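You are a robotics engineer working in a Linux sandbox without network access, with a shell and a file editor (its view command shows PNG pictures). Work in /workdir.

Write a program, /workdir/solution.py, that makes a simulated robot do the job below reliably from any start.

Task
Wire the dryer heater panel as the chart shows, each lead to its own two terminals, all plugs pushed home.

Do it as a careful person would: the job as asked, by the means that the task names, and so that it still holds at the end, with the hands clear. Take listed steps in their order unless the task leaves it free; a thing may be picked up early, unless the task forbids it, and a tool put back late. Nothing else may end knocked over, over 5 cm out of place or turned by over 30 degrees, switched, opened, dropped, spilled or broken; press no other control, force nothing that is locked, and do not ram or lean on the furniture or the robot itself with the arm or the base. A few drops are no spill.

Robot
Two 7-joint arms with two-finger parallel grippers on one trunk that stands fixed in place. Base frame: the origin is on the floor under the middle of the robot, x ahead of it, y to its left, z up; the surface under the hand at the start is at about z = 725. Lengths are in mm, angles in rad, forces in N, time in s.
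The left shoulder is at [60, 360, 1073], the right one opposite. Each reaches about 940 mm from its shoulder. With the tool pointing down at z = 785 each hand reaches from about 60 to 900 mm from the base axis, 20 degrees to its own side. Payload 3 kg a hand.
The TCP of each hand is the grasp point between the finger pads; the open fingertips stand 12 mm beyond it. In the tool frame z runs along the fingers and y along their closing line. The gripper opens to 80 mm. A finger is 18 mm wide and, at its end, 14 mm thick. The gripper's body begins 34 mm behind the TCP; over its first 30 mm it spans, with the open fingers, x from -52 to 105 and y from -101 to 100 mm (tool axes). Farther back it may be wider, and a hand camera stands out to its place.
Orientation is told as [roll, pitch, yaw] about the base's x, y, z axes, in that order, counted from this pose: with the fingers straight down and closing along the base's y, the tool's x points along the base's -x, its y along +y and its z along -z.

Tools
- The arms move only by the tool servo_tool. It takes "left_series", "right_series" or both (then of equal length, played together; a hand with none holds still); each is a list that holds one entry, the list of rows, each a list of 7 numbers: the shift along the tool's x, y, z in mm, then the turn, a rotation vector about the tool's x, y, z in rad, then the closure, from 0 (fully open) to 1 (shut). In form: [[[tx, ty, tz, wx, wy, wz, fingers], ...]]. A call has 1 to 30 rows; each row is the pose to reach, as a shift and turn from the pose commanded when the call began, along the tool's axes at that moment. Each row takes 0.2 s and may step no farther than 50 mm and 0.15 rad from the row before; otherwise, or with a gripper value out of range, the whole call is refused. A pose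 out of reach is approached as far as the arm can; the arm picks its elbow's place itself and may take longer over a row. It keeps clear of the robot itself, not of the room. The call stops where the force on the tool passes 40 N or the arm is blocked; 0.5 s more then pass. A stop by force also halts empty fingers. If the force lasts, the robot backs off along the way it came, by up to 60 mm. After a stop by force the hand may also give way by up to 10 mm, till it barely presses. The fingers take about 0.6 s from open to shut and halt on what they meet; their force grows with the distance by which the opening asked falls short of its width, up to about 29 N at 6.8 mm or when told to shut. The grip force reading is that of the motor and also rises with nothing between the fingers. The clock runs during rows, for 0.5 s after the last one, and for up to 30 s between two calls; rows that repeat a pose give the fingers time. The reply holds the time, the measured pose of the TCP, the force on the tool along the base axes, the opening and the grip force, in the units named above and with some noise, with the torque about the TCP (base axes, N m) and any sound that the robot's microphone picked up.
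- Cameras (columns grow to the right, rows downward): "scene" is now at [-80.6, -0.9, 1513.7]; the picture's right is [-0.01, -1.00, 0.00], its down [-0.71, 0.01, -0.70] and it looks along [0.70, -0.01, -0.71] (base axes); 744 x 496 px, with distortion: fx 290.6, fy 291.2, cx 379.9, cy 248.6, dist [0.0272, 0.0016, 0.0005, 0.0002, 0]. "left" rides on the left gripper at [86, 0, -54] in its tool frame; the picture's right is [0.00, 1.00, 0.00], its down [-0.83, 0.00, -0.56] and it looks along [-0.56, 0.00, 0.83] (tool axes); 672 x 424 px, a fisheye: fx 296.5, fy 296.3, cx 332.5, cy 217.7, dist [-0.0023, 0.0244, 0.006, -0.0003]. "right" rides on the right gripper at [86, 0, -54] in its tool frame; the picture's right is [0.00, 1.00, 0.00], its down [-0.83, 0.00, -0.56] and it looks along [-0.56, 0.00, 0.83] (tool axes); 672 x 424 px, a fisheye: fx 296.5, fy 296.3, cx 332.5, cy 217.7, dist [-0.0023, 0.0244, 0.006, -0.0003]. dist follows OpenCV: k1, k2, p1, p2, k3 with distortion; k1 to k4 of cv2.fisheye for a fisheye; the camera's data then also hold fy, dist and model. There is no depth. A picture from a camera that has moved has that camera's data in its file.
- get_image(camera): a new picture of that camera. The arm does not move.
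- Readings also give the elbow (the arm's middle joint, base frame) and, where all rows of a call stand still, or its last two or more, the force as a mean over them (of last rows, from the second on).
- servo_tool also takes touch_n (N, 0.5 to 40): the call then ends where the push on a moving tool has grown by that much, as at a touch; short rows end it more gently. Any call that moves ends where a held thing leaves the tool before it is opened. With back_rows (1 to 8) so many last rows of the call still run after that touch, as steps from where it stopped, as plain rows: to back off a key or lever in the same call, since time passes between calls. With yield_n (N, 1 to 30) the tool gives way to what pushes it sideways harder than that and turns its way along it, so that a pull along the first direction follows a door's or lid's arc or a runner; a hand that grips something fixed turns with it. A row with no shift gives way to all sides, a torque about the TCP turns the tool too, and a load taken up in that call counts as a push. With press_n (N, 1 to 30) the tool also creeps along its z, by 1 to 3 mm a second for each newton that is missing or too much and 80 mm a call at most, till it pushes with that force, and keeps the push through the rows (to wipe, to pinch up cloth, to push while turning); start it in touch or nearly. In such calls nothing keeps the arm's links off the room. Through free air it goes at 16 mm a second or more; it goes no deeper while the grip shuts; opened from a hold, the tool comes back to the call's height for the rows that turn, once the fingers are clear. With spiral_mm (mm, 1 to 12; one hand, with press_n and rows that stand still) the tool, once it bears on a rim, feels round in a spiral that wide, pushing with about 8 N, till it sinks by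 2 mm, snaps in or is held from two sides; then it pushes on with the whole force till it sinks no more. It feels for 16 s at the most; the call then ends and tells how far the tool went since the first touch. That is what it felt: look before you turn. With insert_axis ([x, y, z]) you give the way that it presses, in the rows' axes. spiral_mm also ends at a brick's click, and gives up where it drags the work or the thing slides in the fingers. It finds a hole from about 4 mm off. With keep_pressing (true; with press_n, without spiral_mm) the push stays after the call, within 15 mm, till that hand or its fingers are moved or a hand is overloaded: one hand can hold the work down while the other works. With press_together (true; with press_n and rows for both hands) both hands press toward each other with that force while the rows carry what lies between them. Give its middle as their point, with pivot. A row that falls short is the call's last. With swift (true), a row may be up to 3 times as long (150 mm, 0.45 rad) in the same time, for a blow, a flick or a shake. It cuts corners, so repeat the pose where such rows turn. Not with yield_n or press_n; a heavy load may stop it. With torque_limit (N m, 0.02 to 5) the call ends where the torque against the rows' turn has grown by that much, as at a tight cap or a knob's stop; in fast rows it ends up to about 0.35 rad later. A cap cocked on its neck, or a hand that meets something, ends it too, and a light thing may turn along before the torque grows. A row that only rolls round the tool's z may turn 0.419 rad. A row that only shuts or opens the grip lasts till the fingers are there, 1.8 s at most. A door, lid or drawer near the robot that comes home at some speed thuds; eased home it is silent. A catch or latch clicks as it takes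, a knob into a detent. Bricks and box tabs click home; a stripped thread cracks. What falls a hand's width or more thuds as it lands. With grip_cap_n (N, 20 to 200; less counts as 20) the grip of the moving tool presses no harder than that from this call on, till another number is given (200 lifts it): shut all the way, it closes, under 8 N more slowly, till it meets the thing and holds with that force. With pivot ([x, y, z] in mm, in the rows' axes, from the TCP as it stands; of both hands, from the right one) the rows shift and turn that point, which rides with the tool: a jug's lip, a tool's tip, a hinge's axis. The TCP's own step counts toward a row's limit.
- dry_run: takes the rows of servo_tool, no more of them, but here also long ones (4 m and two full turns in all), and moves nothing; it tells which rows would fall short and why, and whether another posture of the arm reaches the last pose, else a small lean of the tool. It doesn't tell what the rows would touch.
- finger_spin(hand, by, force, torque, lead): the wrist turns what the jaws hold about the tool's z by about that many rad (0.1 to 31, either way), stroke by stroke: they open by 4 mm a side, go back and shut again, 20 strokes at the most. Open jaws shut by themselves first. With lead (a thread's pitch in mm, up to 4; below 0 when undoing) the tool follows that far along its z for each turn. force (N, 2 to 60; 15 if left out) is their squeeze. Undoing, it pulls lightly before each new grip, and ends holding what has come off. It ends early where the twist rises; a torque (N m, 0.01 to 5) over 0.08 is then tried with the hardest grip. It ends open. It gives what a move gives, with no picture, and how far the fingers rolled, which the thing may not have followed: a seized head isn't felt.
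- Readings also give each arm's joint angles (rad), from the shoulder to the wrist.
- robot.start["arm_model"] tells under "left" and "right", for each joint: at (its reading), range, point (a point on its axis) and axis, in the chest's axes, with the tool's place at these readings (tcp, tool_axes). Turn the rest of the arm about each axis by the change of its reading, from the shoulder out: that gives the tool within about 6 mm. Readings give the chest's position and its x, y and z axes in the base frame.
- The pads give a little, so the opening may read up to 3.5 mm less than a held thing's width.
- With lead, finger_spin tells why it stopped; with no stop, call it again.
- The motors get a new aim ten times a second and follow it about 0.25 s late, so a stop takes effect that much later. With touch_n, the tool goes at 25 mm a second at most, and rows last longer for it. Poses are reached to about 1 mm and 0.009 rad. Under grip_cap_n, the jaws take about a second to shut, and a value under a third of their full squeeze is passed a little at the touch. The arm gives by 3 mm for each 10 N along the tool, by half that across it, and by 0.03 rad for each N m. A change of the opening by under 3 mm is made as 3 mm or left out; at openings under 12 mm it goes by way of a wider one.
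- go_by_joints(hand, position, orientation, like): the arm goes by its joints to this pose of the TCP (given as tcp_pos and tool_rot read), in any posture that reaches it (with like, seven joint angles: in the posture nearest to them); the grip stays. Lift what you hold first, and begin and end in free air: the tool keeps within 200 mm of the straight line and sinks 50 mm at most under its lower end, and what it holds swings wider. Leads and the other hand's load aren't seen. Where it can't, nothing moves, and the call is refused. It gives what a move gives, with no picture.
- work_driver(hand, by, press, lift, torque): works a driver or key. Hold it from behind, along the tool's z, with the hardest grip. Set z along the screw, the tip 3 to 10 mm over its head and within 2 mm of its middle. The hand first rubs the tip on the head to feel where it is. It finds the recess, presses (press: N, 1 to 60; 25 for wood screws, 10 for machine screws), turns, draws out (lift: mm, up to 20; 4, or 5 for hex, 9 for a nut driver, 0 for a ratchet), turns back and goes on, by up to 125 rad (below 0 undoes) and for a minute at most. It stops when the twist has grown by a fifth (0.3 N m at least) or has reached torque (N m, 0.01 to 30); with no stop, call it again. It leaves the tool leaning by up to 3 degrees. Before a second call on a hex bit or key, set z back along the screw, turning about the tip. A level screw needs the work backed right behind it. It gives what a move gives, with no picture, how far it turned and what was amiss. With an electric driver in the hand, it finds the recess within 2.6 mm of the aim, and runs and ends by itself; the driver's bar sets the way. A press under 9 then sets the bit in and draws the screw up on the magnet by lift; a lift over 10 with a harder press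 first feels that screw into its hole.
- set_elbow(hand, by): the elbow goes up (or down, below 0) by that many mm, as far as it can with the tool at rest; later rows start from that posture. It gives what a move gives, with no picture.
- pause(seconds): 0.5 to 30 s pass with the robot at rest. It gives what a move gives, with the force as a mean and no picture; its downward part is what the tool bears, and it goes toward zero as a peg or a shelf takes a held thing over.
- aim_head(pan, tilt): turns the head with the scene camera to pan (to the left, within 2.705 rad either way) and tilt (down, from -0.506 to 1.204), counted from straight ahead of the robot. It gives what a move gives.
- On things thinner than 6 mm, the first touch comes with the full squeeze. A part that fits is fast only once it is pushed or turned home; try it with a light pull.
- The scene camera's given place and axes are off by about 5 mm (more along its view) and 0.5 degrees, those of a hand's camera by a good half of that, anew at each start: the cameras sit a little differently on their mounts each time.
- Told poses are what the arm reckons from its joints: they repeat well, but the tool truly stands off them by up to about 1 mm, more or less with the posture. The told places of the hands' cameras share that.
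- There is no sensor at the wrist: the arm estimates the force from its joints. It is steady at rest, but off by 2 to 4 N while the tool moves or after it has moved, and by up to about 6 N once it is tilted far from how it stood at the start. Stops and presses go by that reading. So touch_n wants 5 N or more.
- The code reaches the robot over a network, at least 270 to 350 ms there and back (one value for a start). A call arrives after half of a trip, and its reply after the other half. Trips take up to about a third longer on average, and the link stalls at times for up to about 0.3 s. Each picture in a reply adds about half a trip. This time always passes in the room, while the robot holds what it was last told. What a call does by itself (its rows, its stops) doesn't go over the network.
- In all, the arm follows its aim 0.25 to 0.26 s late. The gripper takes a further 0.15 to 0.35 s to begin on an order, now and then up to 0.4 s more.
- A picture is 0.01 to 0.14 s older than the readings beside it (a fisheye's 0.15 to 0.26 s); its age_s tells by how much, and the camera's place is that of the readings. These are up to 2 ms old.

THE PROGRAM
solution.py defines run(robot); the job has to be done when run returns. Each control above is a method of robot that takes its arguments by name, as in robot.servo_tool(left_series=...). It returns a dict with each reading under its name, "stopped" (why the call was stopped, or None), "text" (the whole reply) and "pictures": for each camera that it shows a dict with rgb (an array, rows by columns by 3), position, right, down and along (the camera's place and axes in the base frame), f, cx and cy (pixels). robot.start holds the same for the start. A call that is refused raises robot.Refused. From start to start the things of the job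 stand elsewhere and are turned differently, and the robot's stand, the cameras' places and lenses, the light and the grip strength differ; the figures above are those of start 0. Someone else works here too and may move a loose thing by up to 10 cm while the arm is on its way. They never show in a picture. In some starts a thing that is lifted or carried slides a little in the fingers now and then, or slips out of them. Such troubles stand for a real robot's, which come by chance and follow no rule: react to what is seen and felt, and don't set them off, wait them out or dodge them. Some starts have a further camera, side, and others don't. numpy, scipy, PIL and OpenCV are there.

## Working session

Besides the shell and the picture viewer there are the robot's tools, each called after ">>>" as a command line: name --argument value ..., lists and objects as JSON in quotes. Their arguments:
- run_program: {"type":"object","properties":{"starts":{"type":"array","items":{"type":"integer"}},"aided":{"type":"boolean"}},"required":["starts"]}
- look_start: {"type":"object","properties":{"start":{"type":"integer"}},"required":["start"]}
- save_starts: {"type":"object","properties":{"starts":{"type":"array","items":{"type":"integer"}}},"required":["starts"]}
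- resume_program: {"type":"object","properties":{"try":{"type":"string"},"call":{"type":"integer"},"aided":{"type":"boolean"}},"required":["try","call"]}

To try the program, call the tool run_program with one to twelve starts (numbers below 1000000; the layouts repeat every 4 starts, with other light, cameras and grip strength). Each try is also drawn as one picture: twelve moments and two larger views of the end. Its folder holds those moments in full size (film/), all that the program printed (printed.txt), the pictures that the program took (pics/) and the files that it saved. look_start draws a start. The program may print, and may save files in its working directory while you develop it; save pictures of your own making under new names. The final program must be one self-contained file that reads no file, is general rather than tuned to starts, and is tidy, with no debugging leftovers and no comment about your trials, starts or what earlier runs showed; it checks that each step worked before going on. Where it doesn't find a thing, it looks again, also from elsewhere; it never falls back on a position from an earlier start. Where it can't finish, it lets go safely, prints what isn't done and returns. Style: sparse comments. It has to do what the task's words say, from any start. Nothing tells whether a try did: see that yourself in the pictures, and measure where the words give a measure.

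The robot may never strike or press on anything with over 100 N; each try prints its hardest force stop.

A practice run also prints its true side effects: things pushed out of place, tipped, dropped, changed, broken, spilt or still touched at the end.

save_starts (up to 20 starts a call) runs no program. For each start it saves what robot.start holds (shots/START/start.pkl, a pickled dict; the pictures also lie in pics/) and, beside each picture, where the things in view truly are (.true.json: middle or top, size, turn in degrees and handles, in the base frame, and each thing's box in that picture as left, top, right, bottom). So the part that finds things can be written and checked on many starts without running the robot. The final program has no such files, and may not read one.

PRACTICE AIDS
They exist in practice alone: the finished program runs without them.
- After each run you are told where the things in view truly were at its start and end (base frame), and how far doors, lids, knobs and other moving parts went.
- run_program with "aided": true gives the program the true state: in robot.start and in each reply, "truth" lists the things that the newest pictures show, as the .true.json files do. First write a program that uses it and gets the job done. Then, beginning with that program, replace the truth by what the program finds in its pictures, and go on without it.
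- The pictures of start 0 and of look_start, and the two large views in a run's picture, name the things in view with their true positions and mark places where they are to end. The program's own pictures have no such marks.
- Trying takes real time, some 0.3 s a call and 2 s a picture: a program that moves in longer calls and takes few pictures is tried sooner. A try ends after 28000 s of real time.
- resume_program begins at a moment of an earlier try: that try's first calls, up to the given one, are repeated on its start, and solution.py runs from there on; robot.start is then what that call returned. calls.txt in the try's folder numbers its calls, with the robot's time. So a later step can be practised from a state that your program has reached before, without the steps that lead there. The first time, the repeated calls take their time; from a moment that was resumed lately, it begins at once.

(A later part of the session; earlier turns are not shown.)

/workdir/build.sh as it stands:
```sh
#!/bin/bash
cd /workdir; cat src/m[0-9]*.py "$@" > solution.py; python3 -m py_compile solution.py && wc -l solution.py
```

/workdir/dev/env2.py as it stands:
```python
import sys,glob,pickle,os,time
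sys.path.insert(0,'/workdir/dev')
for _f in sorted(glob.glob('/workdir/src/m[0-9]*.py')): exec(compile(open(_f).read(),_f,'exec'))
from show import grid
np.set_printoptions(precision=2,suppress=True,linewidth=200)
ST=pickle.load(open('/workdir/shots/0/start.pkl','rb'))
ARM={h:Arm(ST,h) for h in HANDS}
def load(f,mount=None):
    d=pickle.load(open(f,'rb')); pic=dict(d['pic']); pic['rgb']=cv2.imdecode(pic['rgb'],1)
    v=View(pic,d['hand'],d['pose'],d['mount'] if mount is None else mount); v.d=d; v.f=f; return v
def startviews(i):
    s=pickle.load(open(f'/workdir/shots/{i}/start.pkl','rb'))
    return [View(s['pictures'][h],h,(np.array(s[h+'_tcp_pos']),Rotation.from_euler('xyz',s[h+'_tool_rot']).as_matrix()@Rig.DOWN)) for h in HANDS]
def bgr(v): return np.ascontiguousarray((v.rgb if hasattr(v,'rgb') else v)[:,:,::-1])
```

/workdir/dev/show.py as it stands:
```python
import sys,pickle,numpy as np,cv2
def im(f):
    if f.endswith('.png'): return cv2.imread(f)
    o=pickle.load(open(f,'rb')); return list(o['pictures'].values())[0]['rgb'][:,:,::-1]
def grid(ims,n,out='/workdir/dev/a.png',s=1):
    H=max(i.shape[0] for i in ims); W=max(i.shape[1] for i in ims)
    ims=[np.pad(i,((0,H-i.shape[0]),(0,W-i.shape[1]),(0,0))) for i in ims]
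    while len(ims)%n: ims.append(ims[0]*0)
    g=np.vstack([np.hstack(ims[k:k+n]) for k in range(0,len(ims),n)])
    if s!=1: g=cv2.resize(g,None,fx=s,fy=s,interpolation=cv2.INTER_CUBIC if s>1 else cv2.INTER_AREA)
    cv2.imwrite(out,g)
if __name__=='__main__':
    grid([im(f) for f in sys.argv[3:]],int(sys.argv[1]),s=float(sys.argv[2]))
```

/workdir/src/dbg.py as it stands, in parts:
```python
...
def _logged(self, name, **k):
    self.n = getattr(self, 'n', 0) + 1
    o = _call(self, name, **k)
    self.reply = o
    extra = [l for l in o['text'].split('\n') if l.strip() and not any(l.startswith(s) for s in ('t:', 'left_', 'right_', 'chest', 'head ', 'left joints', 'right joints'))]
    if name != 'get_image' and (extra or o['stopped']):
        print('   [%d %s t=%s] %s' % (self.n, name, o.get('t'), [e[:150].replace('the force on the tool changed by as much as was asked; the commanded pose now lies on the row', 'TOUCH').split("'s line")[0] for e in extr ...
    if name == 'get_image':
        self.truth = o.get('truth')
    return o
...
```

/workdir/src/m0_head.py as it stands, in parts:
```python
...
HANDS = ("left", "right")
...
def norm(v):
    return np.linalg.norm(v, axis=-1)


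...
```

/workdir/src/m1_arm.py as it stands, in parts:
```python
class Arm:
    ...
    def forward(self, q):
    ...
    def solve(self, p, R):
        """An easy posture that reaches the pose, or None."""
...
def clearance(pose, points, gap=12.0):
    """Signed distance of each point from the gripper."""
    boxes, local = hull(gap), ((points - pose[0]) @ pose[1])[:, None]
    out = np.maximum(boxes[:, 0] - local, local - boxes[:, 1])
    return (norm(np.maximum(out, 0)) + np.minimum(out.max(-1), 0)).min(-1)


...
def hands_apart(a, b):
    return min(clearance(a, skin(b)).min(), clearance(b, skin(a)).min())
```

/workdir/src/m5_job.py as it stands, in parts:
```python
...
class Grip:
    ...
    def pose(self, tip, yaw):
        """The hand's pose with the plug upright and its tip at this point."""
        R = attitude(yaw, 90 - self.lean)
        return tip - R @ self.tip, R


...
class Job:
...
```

```bash
cd /workdir && ls runs | tr '\n' ' ' && ls runs/016_start3 | head -30 && grep -v "stops so far" runs/016_start3/printed.txt | cut -c1-220
```

```text
002_start1 003_start0 004_start0 005_start0 006_start0 007_start0 008_start0 009_start0 010_start0 011_start0 012_start0 012_start1 012_start13 012_start14 012_start18 012_start2 012_start3 012_start4 012_start5 012_start6 012_start7 012_start9 013_start0 013_start1 013_start2 014_start1 015_start1 016_start0 016_start1 016_start2 016_start3 calls.txt
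film
film.png
pics
printed.txt
solution.py
v0001_left_survey.pkl
v0002_right_survey.pkl
v0005_left_survey.pkl
v0007_left_survey.pkl
v0009_left_survey.pkl
v0011_left_survey.pkl
v0014_right_survey.pkl
v0016_right_survey.pkl
v0018_right_survey.pkl
v0022_right_table_view.pkl
v0025_right_lift.pkl
v0035_right_hang.pkl
v0036_left_hang.pkl
v0038_right_hang.pkl
v0039_left_hang.pkl
v0041_right_hang.pkl
v0042_left_hang.pkl
v0048_left_grasp.pkl
v0050_left_grasp.pkl
v0055_left_hang.pkl
v0056_right_hang.pkl
v0058_left_hang.pkl
v0059_right_hang.pkl
v0061_left_hang.pkl
[740.8  29.5 761.5]
===== purple 19 35.7
hold cost 0.02857733961134384
touch [ 607.  -220.1  737.3] [ 606.9 -220.4  738. ] 0.0 [-2.1 -0.8  5.3]
gap 11.0
hanging [ 6.2  9.9 -4. ] 2 [ 6.2  9.9 -4. ] 2 [ 6.2  9.9 -4. ] 2
grasp left [ 1.9 11.1  9.2] tilt 2 gap 64.0
gap 10.1
grasp left [1.9 0.  9.6] tilt 11 gap 10.1
hanging [-11.8   3.9   5. ] 3 [-11.8   3.9   5. ] 3 [-11.8   3.9   5. ] 3
grasp right [  1.5 -10.9  10.9] tilt 3 gap 64.0
gap 10.1
grasp right [-0.3 -0.3  8.1] tilt 11 gap 10.1
held left [2.4 0.3 9.9] tilt 14 gap 10.1
held right [-0.6 -0.3  8.1] tilt 12 gap 10.1
plan 0.17598176072758542 ('right', 8, 7, np.int64(60), np.int64(-90)) [790.8 175.4 872.6] 72.96508703780557
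hover right [ 0.5 -0.1  8.2] tilt 1 gap 10.1
   [76 servo_tool t=141.8] ['heard: snap', 'stopped in row 28 (right hand): TOUCH']
push 9 0 depth [-0.2 -0.7 10.5] [-0.7 -0.1  3.4] ['snap']
hover left [ 2.1 -0.3  9.6] tilt 0 gap 10.1
   [88 servo_tool t=164.0] ['heard: snap', 'stopped in row 27 (left hand): TOUCH']
push 8 0 depth [ 0.  -0.8 11. ] [-2.7  0.4  6. ] ['snap']
===== blue 95 177.6
hold cost 0.15674480996520035
touch [575.7 427.9 737.5] [575.5 427.8 738. ] 0.0 [-2.6  0.4  8.4]
gap 10.9
hanging [ 6.2 -5.1 -6. ] 3 [ 6.2 -5.1 -6. ] 3 [ 6.2 -5.1 -6. ] 3
grasp right [  2.5 -10.4   9.3] tilt 2 gap 64.0
gap 10.1
grasp right [2.2 0.6 8.5] tilt 11 gap 10.1
hanging [-3.8 -6.1 10. ] 3 [-3.8 -6.1 10. ] 3 [-3.8 -6.1 10. ] 3
grasp left [ 1.1 11.2 10.6] tilt 3 gap 63.8
gap 10.1
grasp left [ 1.2  0.  10.7] tilt 11 gap 10.1
held left [ 1.2 -0.1 11.1] tilt 13 gap 10.1
held right [3.1 0.5 8.8] tilt 13 gap 10.1
plan 14.809202105551531 ('left', 9, 4, np.int64(-90), np.int64(110)) [729.  -98.2 871.8] 62.44995834211741
hover left [ 1.6 -0.  11.4] tilt 0 gap 10.1
   [153 servo_tool t=285.7] ['heard: snap', 'stopped in row 25 (left hand): TOUCH']
push 10 0 depth [ 0.4 -0.1 10.8] [-5.   2.3  6.1] ['snap']
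hover right [ 2.6 -0.1  8.7] tilt 1 gap 10.1
   [163 servo_tool t=306.0] ['heard: snap', 'stopped in row 25 (right hand): TOUCH']
push 5 0 depth [ 0.8 -0.1 10.5] [-2.8 -0.3  3.5] ['snap']
===== orange 170 319.9
hold cost 0.08575206130680976
touch [638.7 441.1 737.1] [638.8 440.7 738. ] 0.0 [-2.5 -1.3  7.7]
gap 11.0
hanging [  5.2 -12.1  -4. ] 1 [  5.2 -12.1  -4. ] 1 [  5.2 -12.1  -4. ] 1
grasp right [  0.2 -10.5  11.2] tilt 2 gap 64.0
gap 10.1
grasp right [ 0.1  0.1 10.1] tilt 11 gap 10.1
hanging [-2.8 -4.1  9. ] 4 [-2.8 -4.1  9. ] 4 [-2.8 -4.1  9. ] 4
grasp left [ 2.1 11.  10.6] tilt 3 gap 64.0
gap 10.1
grasp left [ 2.7 -0.4 11.7] tilt 10 gap 10.1
held left [ 2.3  0.2 11.5] tilt 12 gap 10.1
held right [ 0.5  0.  10.2] tilt 13 gap 10.1
plan 0.1528977897095074 ('left', 3, 10, np.int64(-60), np.int64(100)) [ 754.  -101.3  872.1] 72.48503012262772
hover left [ 2.5 -0.2 11.3] tilt 0 gap 10.0
   [229 servo_tool t=429.3] ['heard: snap', 'stopped in row 26 (left hand): TOUCH']
push 4 0 depth [ 0.1 -0.2 10.4] [0.7 0.8 3.9] ['snap']
hover right [-0.4  0.2 10.2] tilt 1 gap 10.1
   [242 servo_tool t=452.2] ['heard: snap', 'stopped in row 25 (right hand): TOUCH']
push 11 0 depth [ 0.5  0.2 10.4] [-3.8  1.   4.5] ['snap']
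===== yellow 249 465.6
hold cost 0.08920777049038989
touch [623.5 302.2 737.4] [623.7 301.5 738. ] 0.0 [-2.5  0.5  8. ]
gap 11.0
hanging [ 6.2 -9.1 -4. ] 2 [ 6.2 -9.1 -4. ] 2 [ 6.2 -9.1 -4. ] 2
grasp right [  1.  -10.7  10.8] tilt 2 gap 63.6
gap 10.1
grasp right [ 1.1 -0.5 11. ] tilt 11 gap 10.1
hanging [-4.8 -4.1  9. ] 4 [-4.8 -4.1  9. ] 4 [-4.8 -4.1  9. ] 4
grasp left [ 1.7 10.3 11. ] tilt 4 gap 64.0
gap 10.1
grasp left [ 2.1  0.1 12. ] tilt 12 gap 10.1
held left [ 2.2  0.3 11.2] tilt 11 gap 10.1
held right [ 1.3  0.1 10.9] tilt 14 gap 10.1
plan 9.316588053655934 ('left', 5, 11, np.int64(-100), np.int64(100)) [ 754.3 -251.1  873.1] 68.73320560813546
hover left [ 2.5  0.3 11.1] tilt 1 gap 10.1
   [309 servo_tool t=575.2] ['heard: snap', 'stopped in row 27 (left hand): TOUCH']
push 6 0 depth [ 0.2 -0.1 10.5] [-2.7  0.4  4.3] ['snap']
   [313 servo_tool t=582.3] ['heard: pop']
   [314 servo_tool t=584.3] ['heard: thud']
hover right [ 1.8 -0.1 11. ] tilt 0 gap 10.1
   [322 servo_tool t=598.7] ['heard: snap', 'stopped in row 24 (right hand): TOUCH']
push 12 0 depth [ 0.7 -0.1 10.1] [-3.5  0.8  3.8] ['snap']
===== red 329 613.6
hold cost 0.04846278256597642
touch [ 548.5 -268.1  737.3] [ 548.8 -267.7  738. ] 0.0 [-1.2 -0.3  7.4]
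gap 11.0
hanging [ 7.2  9.9 -4. ] 2 [ 7.2  9.9 -4. ] 2 [ 7.2  9.9 -4. ] 2
grasp left [ 1.9 10.7  9.8] tilt 2 gap 63.8
gap 10.1
grasp left [ 1.6 -0.2  9.2] tilt 11 gap 10.1
hanging [-9.8  4.9  7. ] 2 [-9.8  4.9  7. ] 2 [-9.8  4.9  7. ] 2
grasp right [  1.3 -11.3  10.6] tilt 2 gap 63.6
gap 10.2
grasp right [1.5 0.6 9.8] tilt 11 gap 10.2
held left [ 1.7 -0.3  9.1] tilt 14 gap 10.1
held right [1.1 0.3 8.9] tilt 14 gap 10.2
plan 25.486592321051265 ('left', 1, 2, np.int64(-80), np.int64(70)) [690.1  32.8 871.2] 73.81439590598939
hover left [ 1.4 -0.3 10.2] tilt 0 gap 10.1
push 2 0 depth [ 0.5 -1.  10.7] [-2.5  1.3  4. ] ['snap']
hover right [1.8 0.3 9.5] tilt 1 gap 10.1
push 3 0 depth [ 0.7 -0.8 10.2] [1.2 2.6 3.5] ['snap']
===== white 407 757.5
hold cost 0.12006020324917199
touch [ 585.2 -315.5  737.4] [ 585.9 -315.7  738. ] 0.0 [-1.  -0.2  8.7]
gap 11.0
Traceback (most recent call last):
  File "solution.py", line 854, in run
    job.take(OTHER[hand],colour)
    ~~~~~~~~^^^^^^^^^^^^^^^^^^^^
  File "solution.py", line 686, in take
    middle, axis = self.hanging(hand, colour)
                   ~~~~~~~~~~~~^^^^^^^^^^^^^^
  File "solution.py", line 837, in _hanging
    t=min(T,key=lambda t:round(t['centre'][2]/20)); out+=[t['centre']-self.stage(),t['tilt']]
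ValueError: min() iterable argument is empty
```

```bash
cd /workdir && grep -v "stops so far" runs/016_start2/printed.txt | cut -c1-220; tail -5 runs/016_start0/printed.txt | cut -c1-300;  tail -5 runs/016_start1/printed.txt | cut -c1-300
```

```text
[740.5  29.1 761.6]
===== purple 19 37.6
hold cost 0.10052467479948307
touch [ 552.1 -182.2  737. ] [ 552.  -182.9  738. ] 0.0 [-1.9  0.   5.3]
gap 10.9
hanging [ 7.5 10.7 -3. ] 2 [ 7.5 10.7 -3. ] 2 [ 7.5 10.7 -3. ] 2
grasp left [ 1.6 10.7 11.3] tilt 2 gap 64.0
gap 9.9
grasp left [ 0.6 -0.5  9.7] tilt 9 gap 9.9
hanging [-10.5   1.7   6. ] 3 [-10.5   1.7   6. ] 3 [-10.5   1.7   6. ] 3
grasp right [  2.1 -11.   11.7] tilt 2 gap 63.7
gap 10.1
grasp right [ 1.9 -0.5 12. ] tilt 11 gap 10.1
held left [ 0.8 -0.  10.2] tilt 13 gap 9.9
held right [ 2.6  0.3 11.4] tilt 14 gap 10.1
plan 0.16348063010148145 ('left', 7, 8, np.int64(-90), np.int64(70)) [790.4  32.8 874.1] 76.49965261616944
hover left [-0.1  0.1 10.2] tilt 1 gap 9.9
push 8 0 depth [ 0.2 -0.8 10.4] [-0.6 -0.1  3.1] ['snap']
hover right [ 1.6  0.2 11.3] tilt 0 gap 9.9
push 9 0 depth [ 0.6 -0.3 10.4] [-4.4 -1.3  4.1] ['snap']
===== blue 99 183.7
hold cost 0.057501589101894346
touch [643.4 324.5 737.6] [643.4 323.8 738. ] 0.0 [-4.1  1.3  5.9]
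gap 10.9
hanging [ 5.5 -9.3 -4. ] 2 [ 5.5 -9.3 -4. ] 2 [ 5.5 -9.3 -4. ] 2
grasp right [ 2.6 -9.9 10.4] tilt 2 gap 64.0
gap 9.9
grasp right [ 2.3 -0.4  9.9] tilt 12 gap 9.9
hanging [-3.5 -6.3  9. ] 4 [-3.5 -6.3  9. ] 4 [-3.5 -6.3  9. ] 4
Traceback (most recent call last):
  File "solution.py", line 855, in run
    job.swap(OTHER[hand]); job.take(hand,colour); job.abreast(hand)
                           ~~~~~~~~^^^^^^^^^^^^^
  File "solution.py", line 691, in take
    rig.go(hand, goal, step=8)
    ~~~~~~^^^^^^^^^^^^^^^^^^^^
  File "solution.py", line 507, in go
    raise Trouble(f"the {hand} hand was stopped: {stopped}")
<run_path>.Trouble: the left hand was stopped: stopped in row 8 (left hand): the arm was blocked (arm near the other arm); the commanded pose is now the measured one
                step=15)
                ^^^^^^^^
  File "solution.py", line 512, in go_both
    raise Trouble(f"the hands were stopped: {stopped}")
<run_path>.Trouble: the hands were stopped: stopped in row 2 (left hand): the arm was blocked (arm near the other arm); the commanded pose is now the measured one
    rig.go(hand, goal, step=8)
    ~~~~~~^^^^^^^^^^^^^^^^^^^^
  File "solution.py", line 507, in go
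    raise Trouble(f"the {hand} hand was stopped: {stopped}")
<run_path>.Trouble: the left hand was stopped: stopped in row 8 (left hand): the arm was blocked (arm near the other arm); the commanded pose is now the measured one
```

```bash
cd /workdir && sed -n 300,332p runs/016_start3/calls.txt | cut -c1-260; ls runs/016_start3 | grep -E "v03[012]"; grep -n "force" runs/016_start3/calls.txt | head; grep -n "stops so far" runs/016_start3/printed.txt | tail -1 | cut -c1-600
```

```text
300 555.4 s servo_tool
301 555.7 s get_image
302 556.2 s get_image
303 564.0 s servo_tool
304 565.4 s servo_tool
305 566.4 s servo_tool
306 567.5 s servo_tool
307 568.5 s servo_tool
308 568.8 s get_image
309 575.2 s servo_tool
310 575.5 s get_image
311 576.7 s servo_tool
312 578.1 s servo_tool
313 582.3 s servo_tool
314 584.3 s servo_tool
315 586.8 s servo_tool
316 587.2 s get_image
317 589.5 s servo_tool
318 590.5 s servo_tool
319 591.5 s servo_tool
320 592.7 s servo_tool
321 593.0 s get_image
322 598.7 s servo_tool
323 599.0 s get_image
324 600.2 s servo_tool
325 602.0 s servo_tool
326 607.1 s servo_tool
327 607.4 s get_image
328 610.5 s go_by_joints
329 613.6 s go_by_joints
330 615.3 s servo_tool
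331 617.8 s go_by_joints
332 618.1 s get_image
v0301_left_held.pkl
v0302_right_held.pkl
v0308_left_hover.pkl
v0310_right_wire.pkl
v0316_left_wire.pkl
v0321_right_hover.pkl
v0323_left_wire.pkl
v0327_left_wire.pkl
168:   [422 pause t=789.7] ['stops so far: 1, the hardest at 40 N']
```

View /workdir/runs/016_start3/film.png

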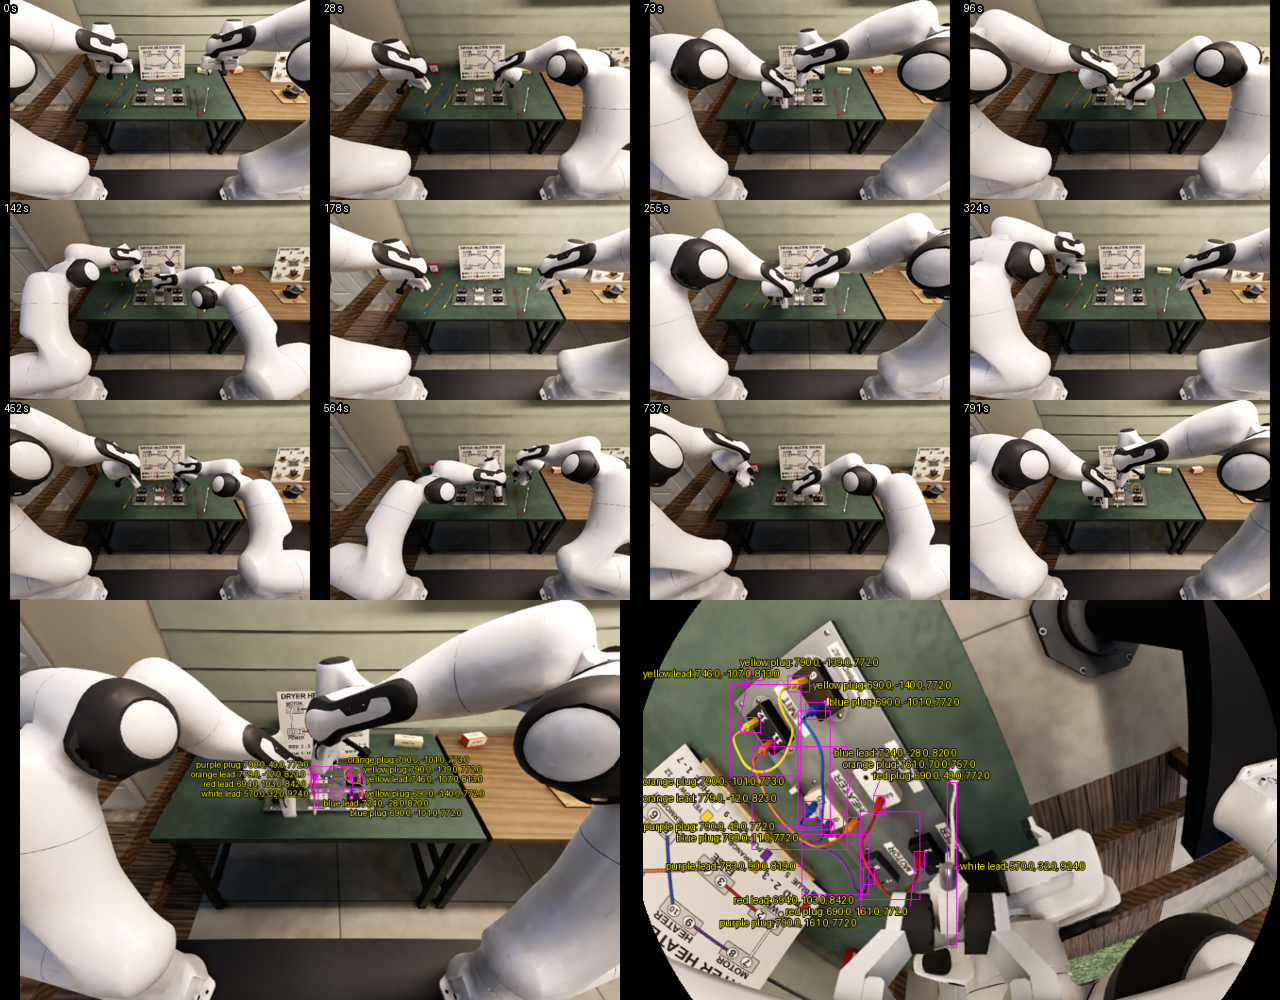

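```bash
cd /workdir && cat dev/sv.py; R=runs/016_start3; python3 dev/sv.py 2 1.0 $R/v0247_left_wire.pkl $R/v0308_left_hover.pkl $R/v0310_right_wire.pkl $R/v0316_left_wire.pkl 2>&1 | tail -3; ls $R | grep wire; grep -n "stops so far" $R/printed.txt | head -2
```

```text
exec(open('/workdir/dev/env2.py').read())
ims=[]
for f in sys.argv[3:]:
    im=bgr(load(f)) if f.endswith('pkl') else cv2.imread(f)
    im=im.copy(); cv2.putText(im,os.path.basename(f)[:-4],(5,20),0,.6,(0,255,255),2); ims.append(im)
grid(ims,int(sys.argv[1]),s=float(sys.argv[2]))
v0077_left_wire.pkl
v0083_right_wire.pkl
v0089_right_wire.pkl
v0093_right_wire.pkl
v0154_right_wire.pkl
v0160_left_wire.pkl
v0164_left_wire.pkl
v0168_left_wire.pkl
v0230_right_wire.pkl
v0236_left_wire.pkl
v0243_left_wire.pkl
v0247_left_wire.pkl
v0310_right_wire.pkl
v0316_left_wire.pkl
v0323_left_wire.pkl
v0327_left_wire.pkl
v0389_right_wire.pkl
v0395_left_wire.pkl
v0401_left_wire.pkl
v0405_left_wire.pkl
91:   [339 servo_tool t=630.3] ['stops so far: 1, the hardest at 40 N', 'stopped in row 1 (right hand): the force on the tool passed its limit at 40 N (the readings are from after the stop); the commanded pose is now the me']
93:   [340 servo_tool t=637.9] ['stops so far: 1, the hardest at 40 N']
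```

View /workdir/dev/a.png

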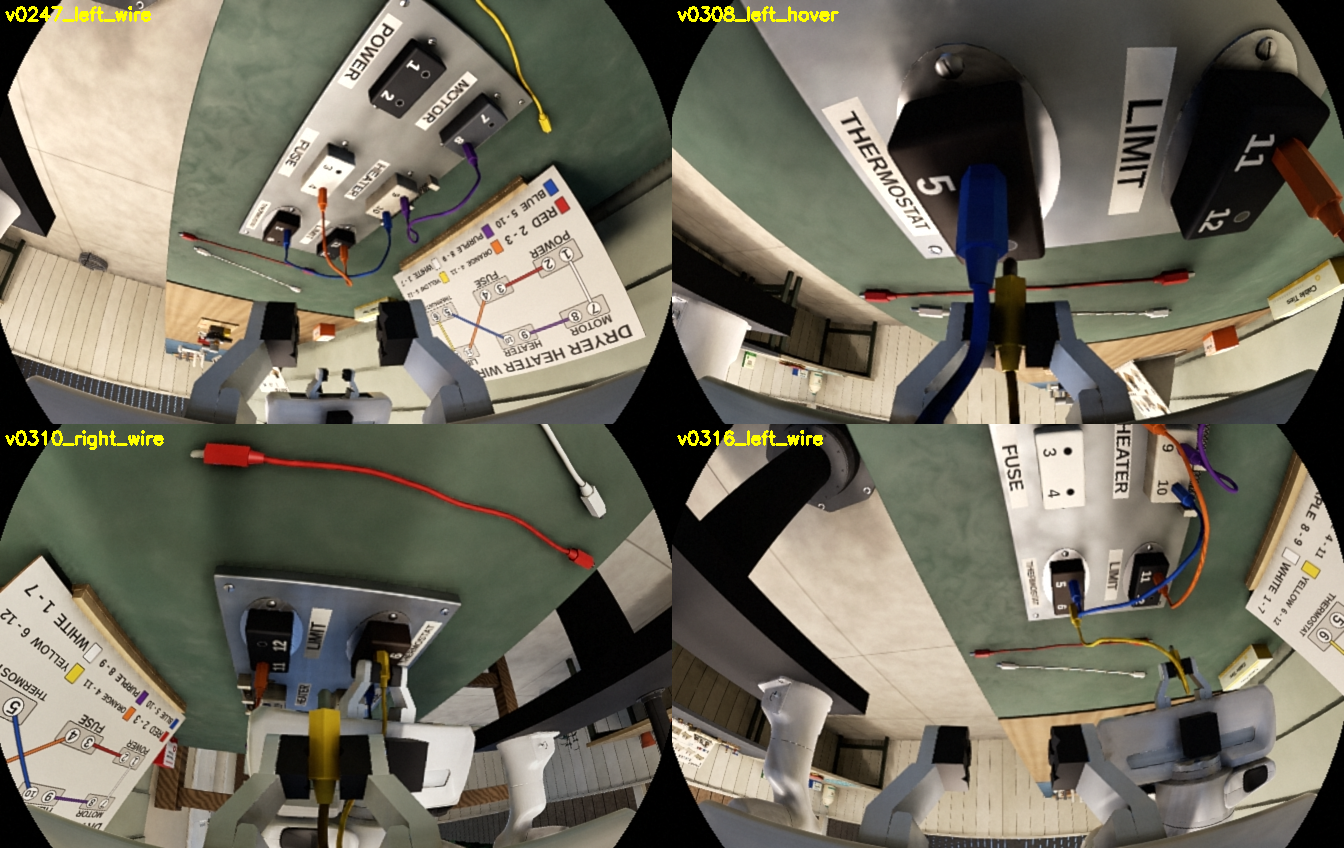

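```bash
cd /workdir && R=runs/016_start3; ls $R | grep -E "hang|grasp" | tr '\n' ' '; python3 dev/sv.py 3 0.66 $R/v0035_right_hang.pkl $R/v0036_left_hang.pkl $R/v0048_left_grasp.pkl $R/v0055_left_hang.pkl $R/v0056_right_hang.pkl $(ls $R/*right_grasp.pkl | head -2) $(ls $R/*hang.pkl | tail -2)
```

```text
v0035_right_hang.pkl v0036_left_hang.pkl v0038_right_hang.pkl v0039_left_hang.pkl v0041_right_hang.pkl v0042_left_hang.pkl v0048_left_grasp.pkl v0050_left_grasp.pkl v0055_left_hang.pkl v0056_right_hang.pkl v0058_left_hang.pkl v0059_right_hang.pkl v0061_left_hang.pkl v0062_right_hang.pkl v0067_right_grasp.pkl v0069_right_grasp.pkl v0111_left_hang.pkl v0112_right_hang.pkl v0114_left_hang.pkl v0115_right_hang.pkl v0117_left_hang.pkl v0118_right_hang.pkl v0124_right_grasp.pkl v0126_right_grasp.pkl v0131_right_hang.pkl v0132_left_hang.pkl v0134_right_hang.pkl v0135_left_hang.pkl v0137_right_hang.pkl v0138_left_hang.pkl v0143_left_grasp.pkl v0145_left_grasp.pkl v0186_left_hang.pkl v0187_right_hang.pkl v0189_left_hang.pkl v0190_right_hang.pkl v0192_left_hang.pkl v0193_right_hang.pkl v0197_right_grasp.pkl v0199_right_grasp.pkl v0204_right_hang.pkl v0205_left_hang.pkl v0207_right_hang.pkl v0208_left_hang.pkl v0210_right_hang.pkl v0211_left_hang.pkl v0217_left_grasp.pkl v0219_left_grasp.pkl v0265_left_hang.pkl v0266_right_hang.pkl v0268_left_hang.pkl v0269_right_hang.pkl v0271_left_hang.pkl v0272_right_hang.pkl v0277_right_grasp.pkl v0279_right_grasp.pkl v0284_right_hang.pkl v0285_left_hang.pkl v0287_right_hang.pkl v0288_left_hang.pkl v0290_right_hang.pkl v0291_left_hang.pkl v0297_left_grasp.pkl v0299_left_grasp.pkl v0345_right_hang.pkl v0346_left_hang.pkl v0348_right_hang.pkl v0349_left_hang.pkl v0351_right_hang.pkl v0352_left_hang.pkl v0358_left_grasp.pkl v0360_left_grasp.pkl v0365_left_hang.pkl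 v0366_right_hang.pkl v0368_left_hang.pkl v0369_right_hang.pkl v0371_left_hang.pkl v0372_right_hang.pkl v0376_right_grasp.pkl v0378_right_grasp.pkl v0423_right_hang.pkl v0424_left_hang.pkl 
```

View /workdir/dev/a.png

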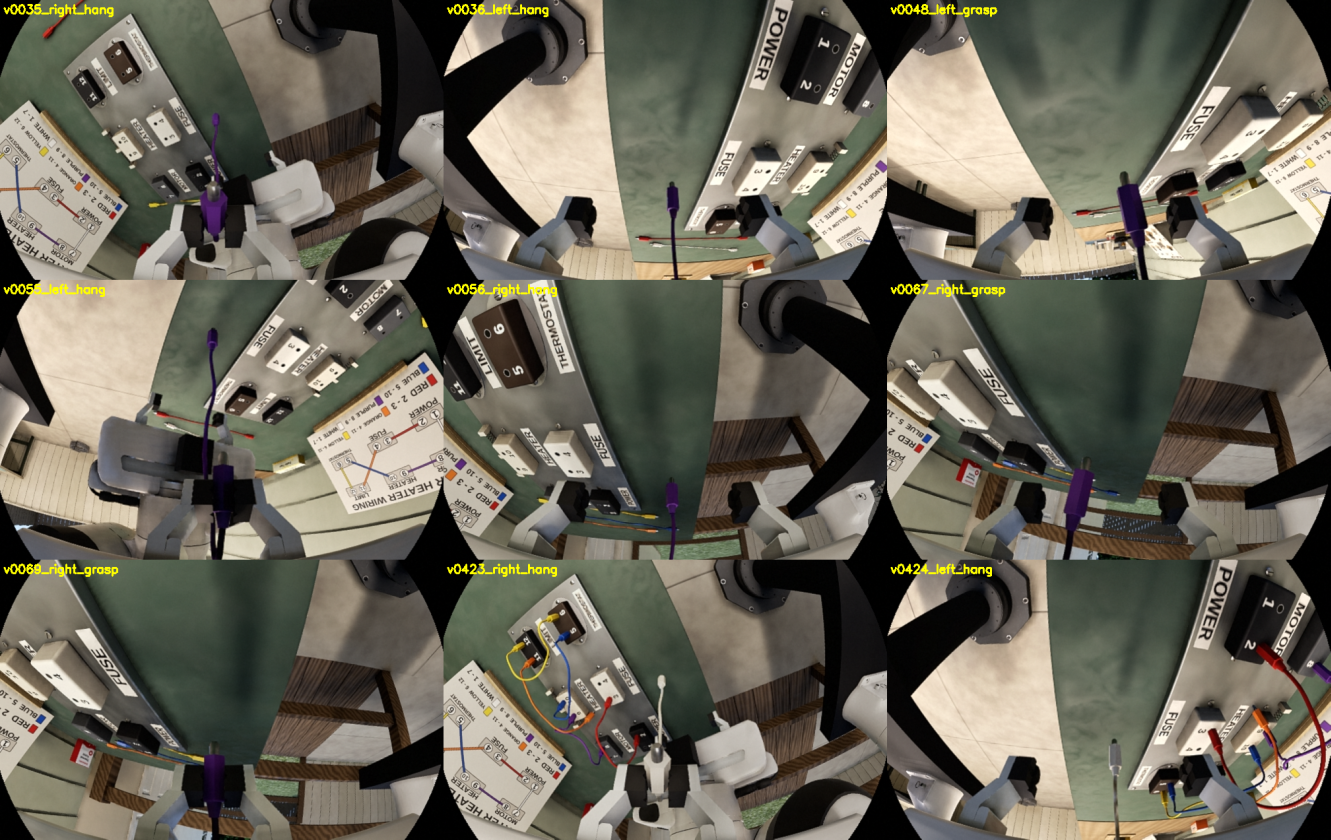

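```bash
cd /workdir && tail -3 runs/016_start2/calls.txt; tail -3 runs/016_start0/calls.txt; tail -3 runs/016_start1/calls.txt; grep -n "stops so far" runs/016_start2/printed.txt | head -1 | cut -c1-300; grep -B3 -A1 -n "stops so far" runs/016_start2/printed.txt | head -8 | cut -c1-200
sed -i "s/'left joints', 'right joints'))\]/'left joints', 'right joints', 'stops so far'))]/" src/dbg.py
cat > dev/x3.py <<'E'
def run(robot):
    job=Job(robot); rig=job.rig
    np.set_printoptions(precision=3)
    for h in HANDS: print(h, rig.reading[h+'_joint angles'], rig.pose(h)[0], rig.arms[h].solve(*rig.pose(h)))
E
./build.sh src/dbg.py dev/x3.py; python3 - <<'E'
exec(open('/workdir/dev/env2.py').read())
ims=[bgr(startviews(i)[0]) for i in range(20)]
grid(ims,5,s=0.4)
E
```

```text
139 260.3 s get_image
140 262.0 s servo_tool
141 264.8 s servo_tool
49 95.2 s servo_tool
50 95.6 s get_image
51 97.1 s servo_tool
136 262.6 s get_image
137 264.2 s servo_tool
138 267.1 s servo_tool
5:   [29 servo_tool t=54.7] ['stops so far: 1, the hardest at 40 N', 'stopped in row 1 (right hand): the force on the tool passed its limit at 40 N (the readings are from after the stop); the commanded pose is now the me']
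2-===== purple 19 37.6
3-hold cost 0.10052467479948307
4-touch [ 552.1 -182.2  737. ] [ 552.  -182.9  738. ] 0.0 [-1.9  0.   5.3]
5:   [29 servo_tool t=54.7] ['stops so far: 1, the hardest at 40 N', 'stopped in row 1 (right hand): the force on the tool passed its limit at 40 N (the readings are from after the stop); the commande
6-gap 10.9
7:   [30 servo_tool t=61.6] ['stops so far: 1, the hardest at 40 N']
8:   [31 servo_tool t=62.8] ['stops so far: 1, the hardest at 40 N']
9:   [32 go_by_joints t=64.9] ['stops so far: 1, the hardest at 40 N']
833 solution.py
```

View /workdir/dev/a.png

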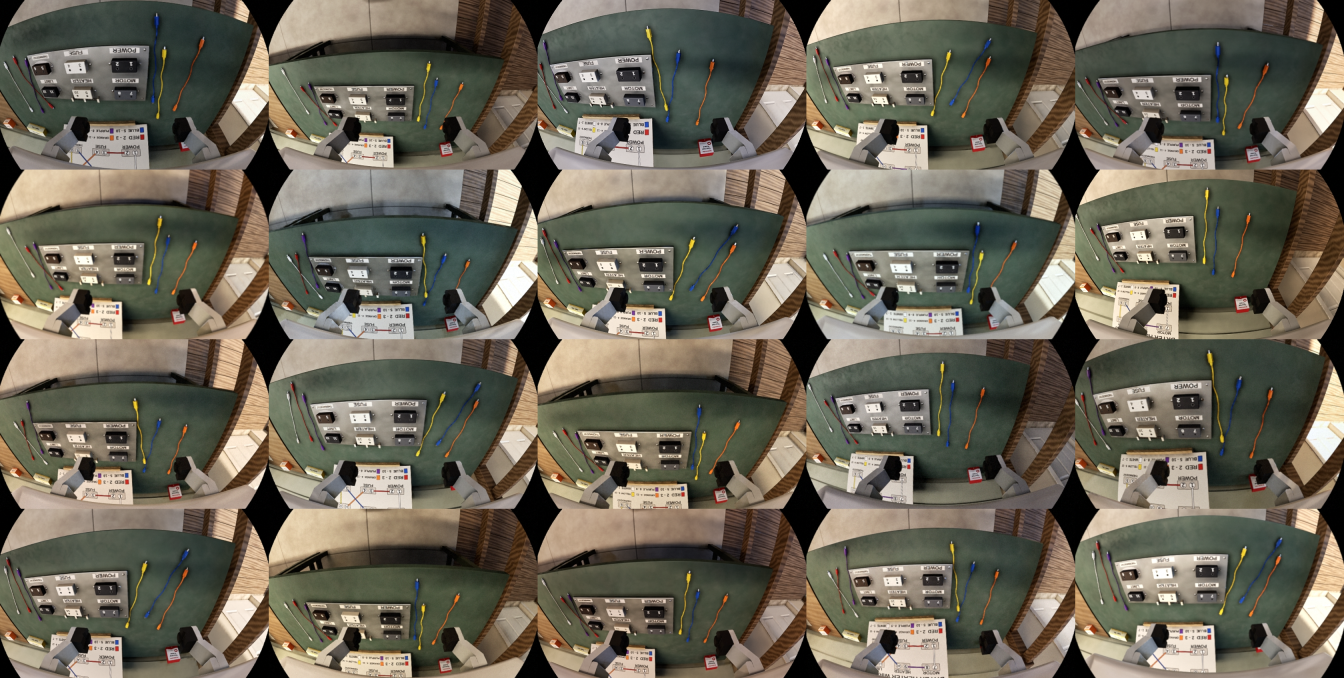

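>>> resume_program --try "runs/016_start2" --call 141

```text
start 2: the program ran to its end; ended at 265 s after 0 calls; force stops 1, the hardest at 40 N; side effects: heater blue lead b is still touched; picture: runs/017_start2/film.png
truly, at the start (base frame, mm): red lead middle [756.0, -323.0, 729.0]; red plug middle [631.0, -273.0, 730.0], turned 160.0 degrees; red plug middle [883.0, -367.0, 730.0], turned 164.0 degrees; orange lead middle [797.0, 425.0, 728.0]; orange plug middle [662.0, 429.0, 730.0], turned -175.0 degrees; orange plug middle [932.0, 421.0, 730.0], turned 171.0 degrees; yellow lead middle [703.0, 267.0, 728.0]; yellow plug middle [570.0, 246.0, 730.0], turned -165.0 degrees; yellow plug middle [836.0, 288.0, 730.0], turned -178.0 degrees; blue lead middle [772.0, 308.0, 728.0]; blue plug middle [638.0, 325.0, 730.0], turned -180.0 degrees; blue plug middle [906.0, 292.0, 730.0], turned 167.0 degrees; purple lead middle [679.0, -211.0, 728.0]; purple plug middle [548.0, -180.0, 730.0], turned 173.0 degrees; purple plug middle [811.0, -241.0, 730.0], turned 160.0 degrees; white lead middle [773.0, -304.0, 728.0]
truly, at the end (base frame, mm): red lead middle [756.0, -323.0, 729.0]; red plug middle [631.0, -273.0, 730.0], turned 160.0 degrees; red plug middle [883.0, -367.0, 730.0], turned 164.0 degrees; orange lead middle [797.0, 425.0, 728.0]; orange plug middle [662.0, 429.0, 730.0], turned -175.0 degrees; orange plug middle [932.0, 421.0, 730.0], turned 171.0 degrees; yellow lead middle [703.0, 267.0, 728.0]; yellow plug middle [570.0, 246.0, 730.0], turned -165.0 degrees; yellow plug middle [836.0, 288.0, 730.0], turned 179.0 degrees; blue lead middle [564.0, 23.0, 933.0]; blue plug middle [565.0, 23.0, 804.0], turned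 -115.0 degrees; blue plug middle [553.0, -7.0, 970.0], turned -84.0 degrees; purple lead middle [789.0, 102.0, 842.0]; purple plug middle [790.0, 49.0, 772.0], turned 98.0 degrees; purple plug middle [790.0, 161.0, 772.0], turned 60.0 degrees; white lead middle [773.0, -304.0, 728.0]
left [-0.021, 0.609, 0.593, 2.29, 0.298, -0.052, -1.403] [551.2  36.7 812. ] [-0.071  0.624  0.587  2.301 -0.032 -0.057 -1.127]
right [0.005, 0.187, 0.611, 2.257, 0.368, 0.365, -0.873] [551.8 -10.1 980. ] [ 0.24   0.166  0.377  2.249  0.466  0.382 -0.94 ]
```

>>> resume_program --try "runs/016_start0" --call 51

```text
start 0: the program ran to its end; ended at 97 s after 0 calls; force stops 0; side effects: heater purple lead b is still touched; heater purple lead is still touched; picture: runs/018_start0/film.png
truly, at the start (base frame, mm): red lead middle [766.0, -244.0, 728.0]; red plug middle [640.0, -283.0, 730.0], turned -173.0 degrees; red plug middle [882.0, -177.0, 730.0], turned -150.0 degrees; orange lead middle [742.0, 393.0, 728.0]; orange plug middle [609.0, 413.0, 730.0], turned 178.0 degrees; orange plug middle [875.0, 374.0, 730.0], turned 164.0 degrees; yellow lead middle [787.0, 302.0, 728.0]; yellow plug middle [652.0, 296.0, 730.0], turned -171.0 degrees; yellow plug middle [921.0, 309.0, 730.0], turned 176.0 degrees; blue lead middle [694.0, 272.0, 728.0]; blue plug middle [559.0, 267.0, 730.0], turned -170.0 degrees; blue plug middle [828.0, 278.0, 730.0], turned 177.0 degrees; purple lead middle [790.0, -241.0, 729.0]; purple plug middle [658.0, -212.0, 730.0], turned 160.0 degrees; purple plug middle [923.0, -261.0, 730.0], turned -174.0 degrees; white lead middle [792.0, -363.0, 728.0]
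truly, at the end (base frame, mm): red lead middle [765.0, -242.0, 728.0]; red plug middle [639.0, -283.0, 730.0], turned -170.0 degrees; red plug middle [883.0, -177.0, 730.0], turned -154.0 degrees; orange lead middle [742.0, 393.0, 728.0]; orange plug middle [609.0, 413.0, 730.0], turned 178.0 degrees; orange plug middle [875.0, 374.0, 730.0], turned 164.0 degrees; yellow lead middle [787.0, 302.0, 728.0]; yellow plug middle [652.0, 296.0, 730.0], turned -171.0 degrees; yellow plug middle [921.0, 309.0, 730.0], turned 176.0 degrees; blue lead middle [694.0, 272.0, 728.0]; blue plug middle [559.0, 267.0, 730.0], turned -170.0 degrees; blue plug middle [828.0, 278.0, 730.0], turned 177.0 degrees; purple lead middle [551.0, 21.0, 903.0]; purple plug middle [531.0, -54.0, 980.0], turned -18.0 degrees; purple plug middle [551.0, 33.0, 775.0], turned 127.0 degrees; white lead middle [792.0, -363.0, 728.0]
left [0.009, 0.682, 0.578, 2.258, 0.398, -0.091, -1.503] [549.8  36.4 784.3] [-0.038  0.697  0.534  2.273 -0.127 -0.096 -1.052]
right [0.264, 0.234, 0.37, 2.009, -0.101, 0.902, -0.461] [545.2 -16.  988.4] [ 0.272  0.234  0.359  2.009 -0.098  0.9   -0.462]
```

```bash
cd /workdir && cat > dev/t1.py <<'E'
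exec(open('/workdir/dev/env2.py').read())
def chain(arm,q):
    tcp,R,P,A=arm.forward(np.array(q)); flange=P[6]; top=tcp-R[:,2]*207
    return (tcp,R),dict(elbow=P[3],wrist=P[4],top=top,flange=flange),A
def seg(a,b,n=12): return a+(b-a)*np.linspace(0,1,n)[:,None]
def report(ql,qr):
    (pl,L,Al),(pr,Rr,Ar)=chain(ARM['left'],ql),chain(ARM['right'],qr)
    print('L',pl[0],L,'ax6',Al[5]); print('R',pr[0],Rr,'ax6',Ar[5])
    print('apart',hands_apart(pl,pr))
    for nm,(X,p) in (('L links vs R hull',(L,pr)),('R links vs L hull',(Rr,pl))):
        print(nm,[round(float(clearance(p,seg(X[a],X[b])).min())) for a,b in (('elbow','wrist'),('wrist','top'),('top','flange'))])
    S=lambda X:[seg(X[a],X[b]) for a,b in (('elbow','wrist'),('wrist','top'),('top','flange'))]
    print(np.array([[norm(a[:,None]-b[None]).min() for b in S(Rr)] for a in S(L)]))
report([-0.021, 0.609, 0.593, 2.29, 0.298, -0.052, -1.403],[0.005, 0.187, 0.611, 2.257, 0.368, 0.365, -0.873])
report([0.009, 0.682, 0.578, 2.258, 0.398, -0.091, -1.503],[0.264, 0.234, 0.37, 2.009, -0.101, 0.902, -0.461])
E
python3 dev/t1.py; ls runs/017_start2/film runs/018_start0/film
```

```text
L [551.5   36.54 811.86] {'elbow': array([ 297.92,  318.76, 1293.27]), 'wrist': array([426.06, 129.6 , 973.86]), 'top': array([511.35, 123.79, 995.23]), 'flange': array([532.02,  78.63, 900.45])} ax6 [ 0.16  0.9  -0.4 ]
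R [551.43  -9.8  980.08] {'elbow': array([ 184.82, -312.07, 1371.16]), 'wrist': array([ 431.67, -110.51, 1141.61]), 'top': array([ 514.23,  -92.5 , 1166.16]), 'flange': array([ 533.45,  -49.79, 1069.96])} ax6 [-0.3   0.89  0.34]
apart 44.38632014856902
L links vs R hull [110, 98, 94]
R links vs L hull [230, 223, 143]
[[292.82 292.82 230.09]
 [286.34 275.63 190.27]
 [287.53 275.63 189.94]]
L [549.86  36.51 784.3 ] {'elbow': array([ 312.54,  312.53, 1274.97]), 'wrist': array([424.38, 120.75, 951.03]), 'top': array([510.82, 123.82, 967.88]), 'flange': array([530.92,  78.63, 873.  ])} ax6 [ 0.05  0.91 -0.42]
R [544.31 -15.55 988.58] {'elbow': array([ 195.1 , -292.59, 1362.78]), 'wrist': array([ 474.37,  -73.85, 1194.22]), 'top': array([ 542.44,  -18.08, 1195.55]), 'flange': array([ 543.39,  -16.81, 1088.56])} ax6 [-0.63  0.77  0.  ]
apart 48.221273173904216
L links vs R hull [111, 100, 108]
R links vs L hull [233, 189, 133]
[[302.35 288.09 228.05]
 [302.71 270.13 188.16]
 [302.71 270.13 188.16]]
runs/017_start2/film:
00_0s.png
01_23s.png
02_38s.png
03_62s.png
04_81s.png
05_102s.png
06_114s.png
07_136s.png
08_170s.png
09_207s.png
10_235s.png
11_265s.png

runs/018_start0/film:
00_0s.png
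01_6s.png
02_22s.png
03_29s.png
04_36s.png
05_49s.png
06_56s.png
07_72s.png
08_80s.png
09_86s.png
10_97s.png
11_97s.png
```

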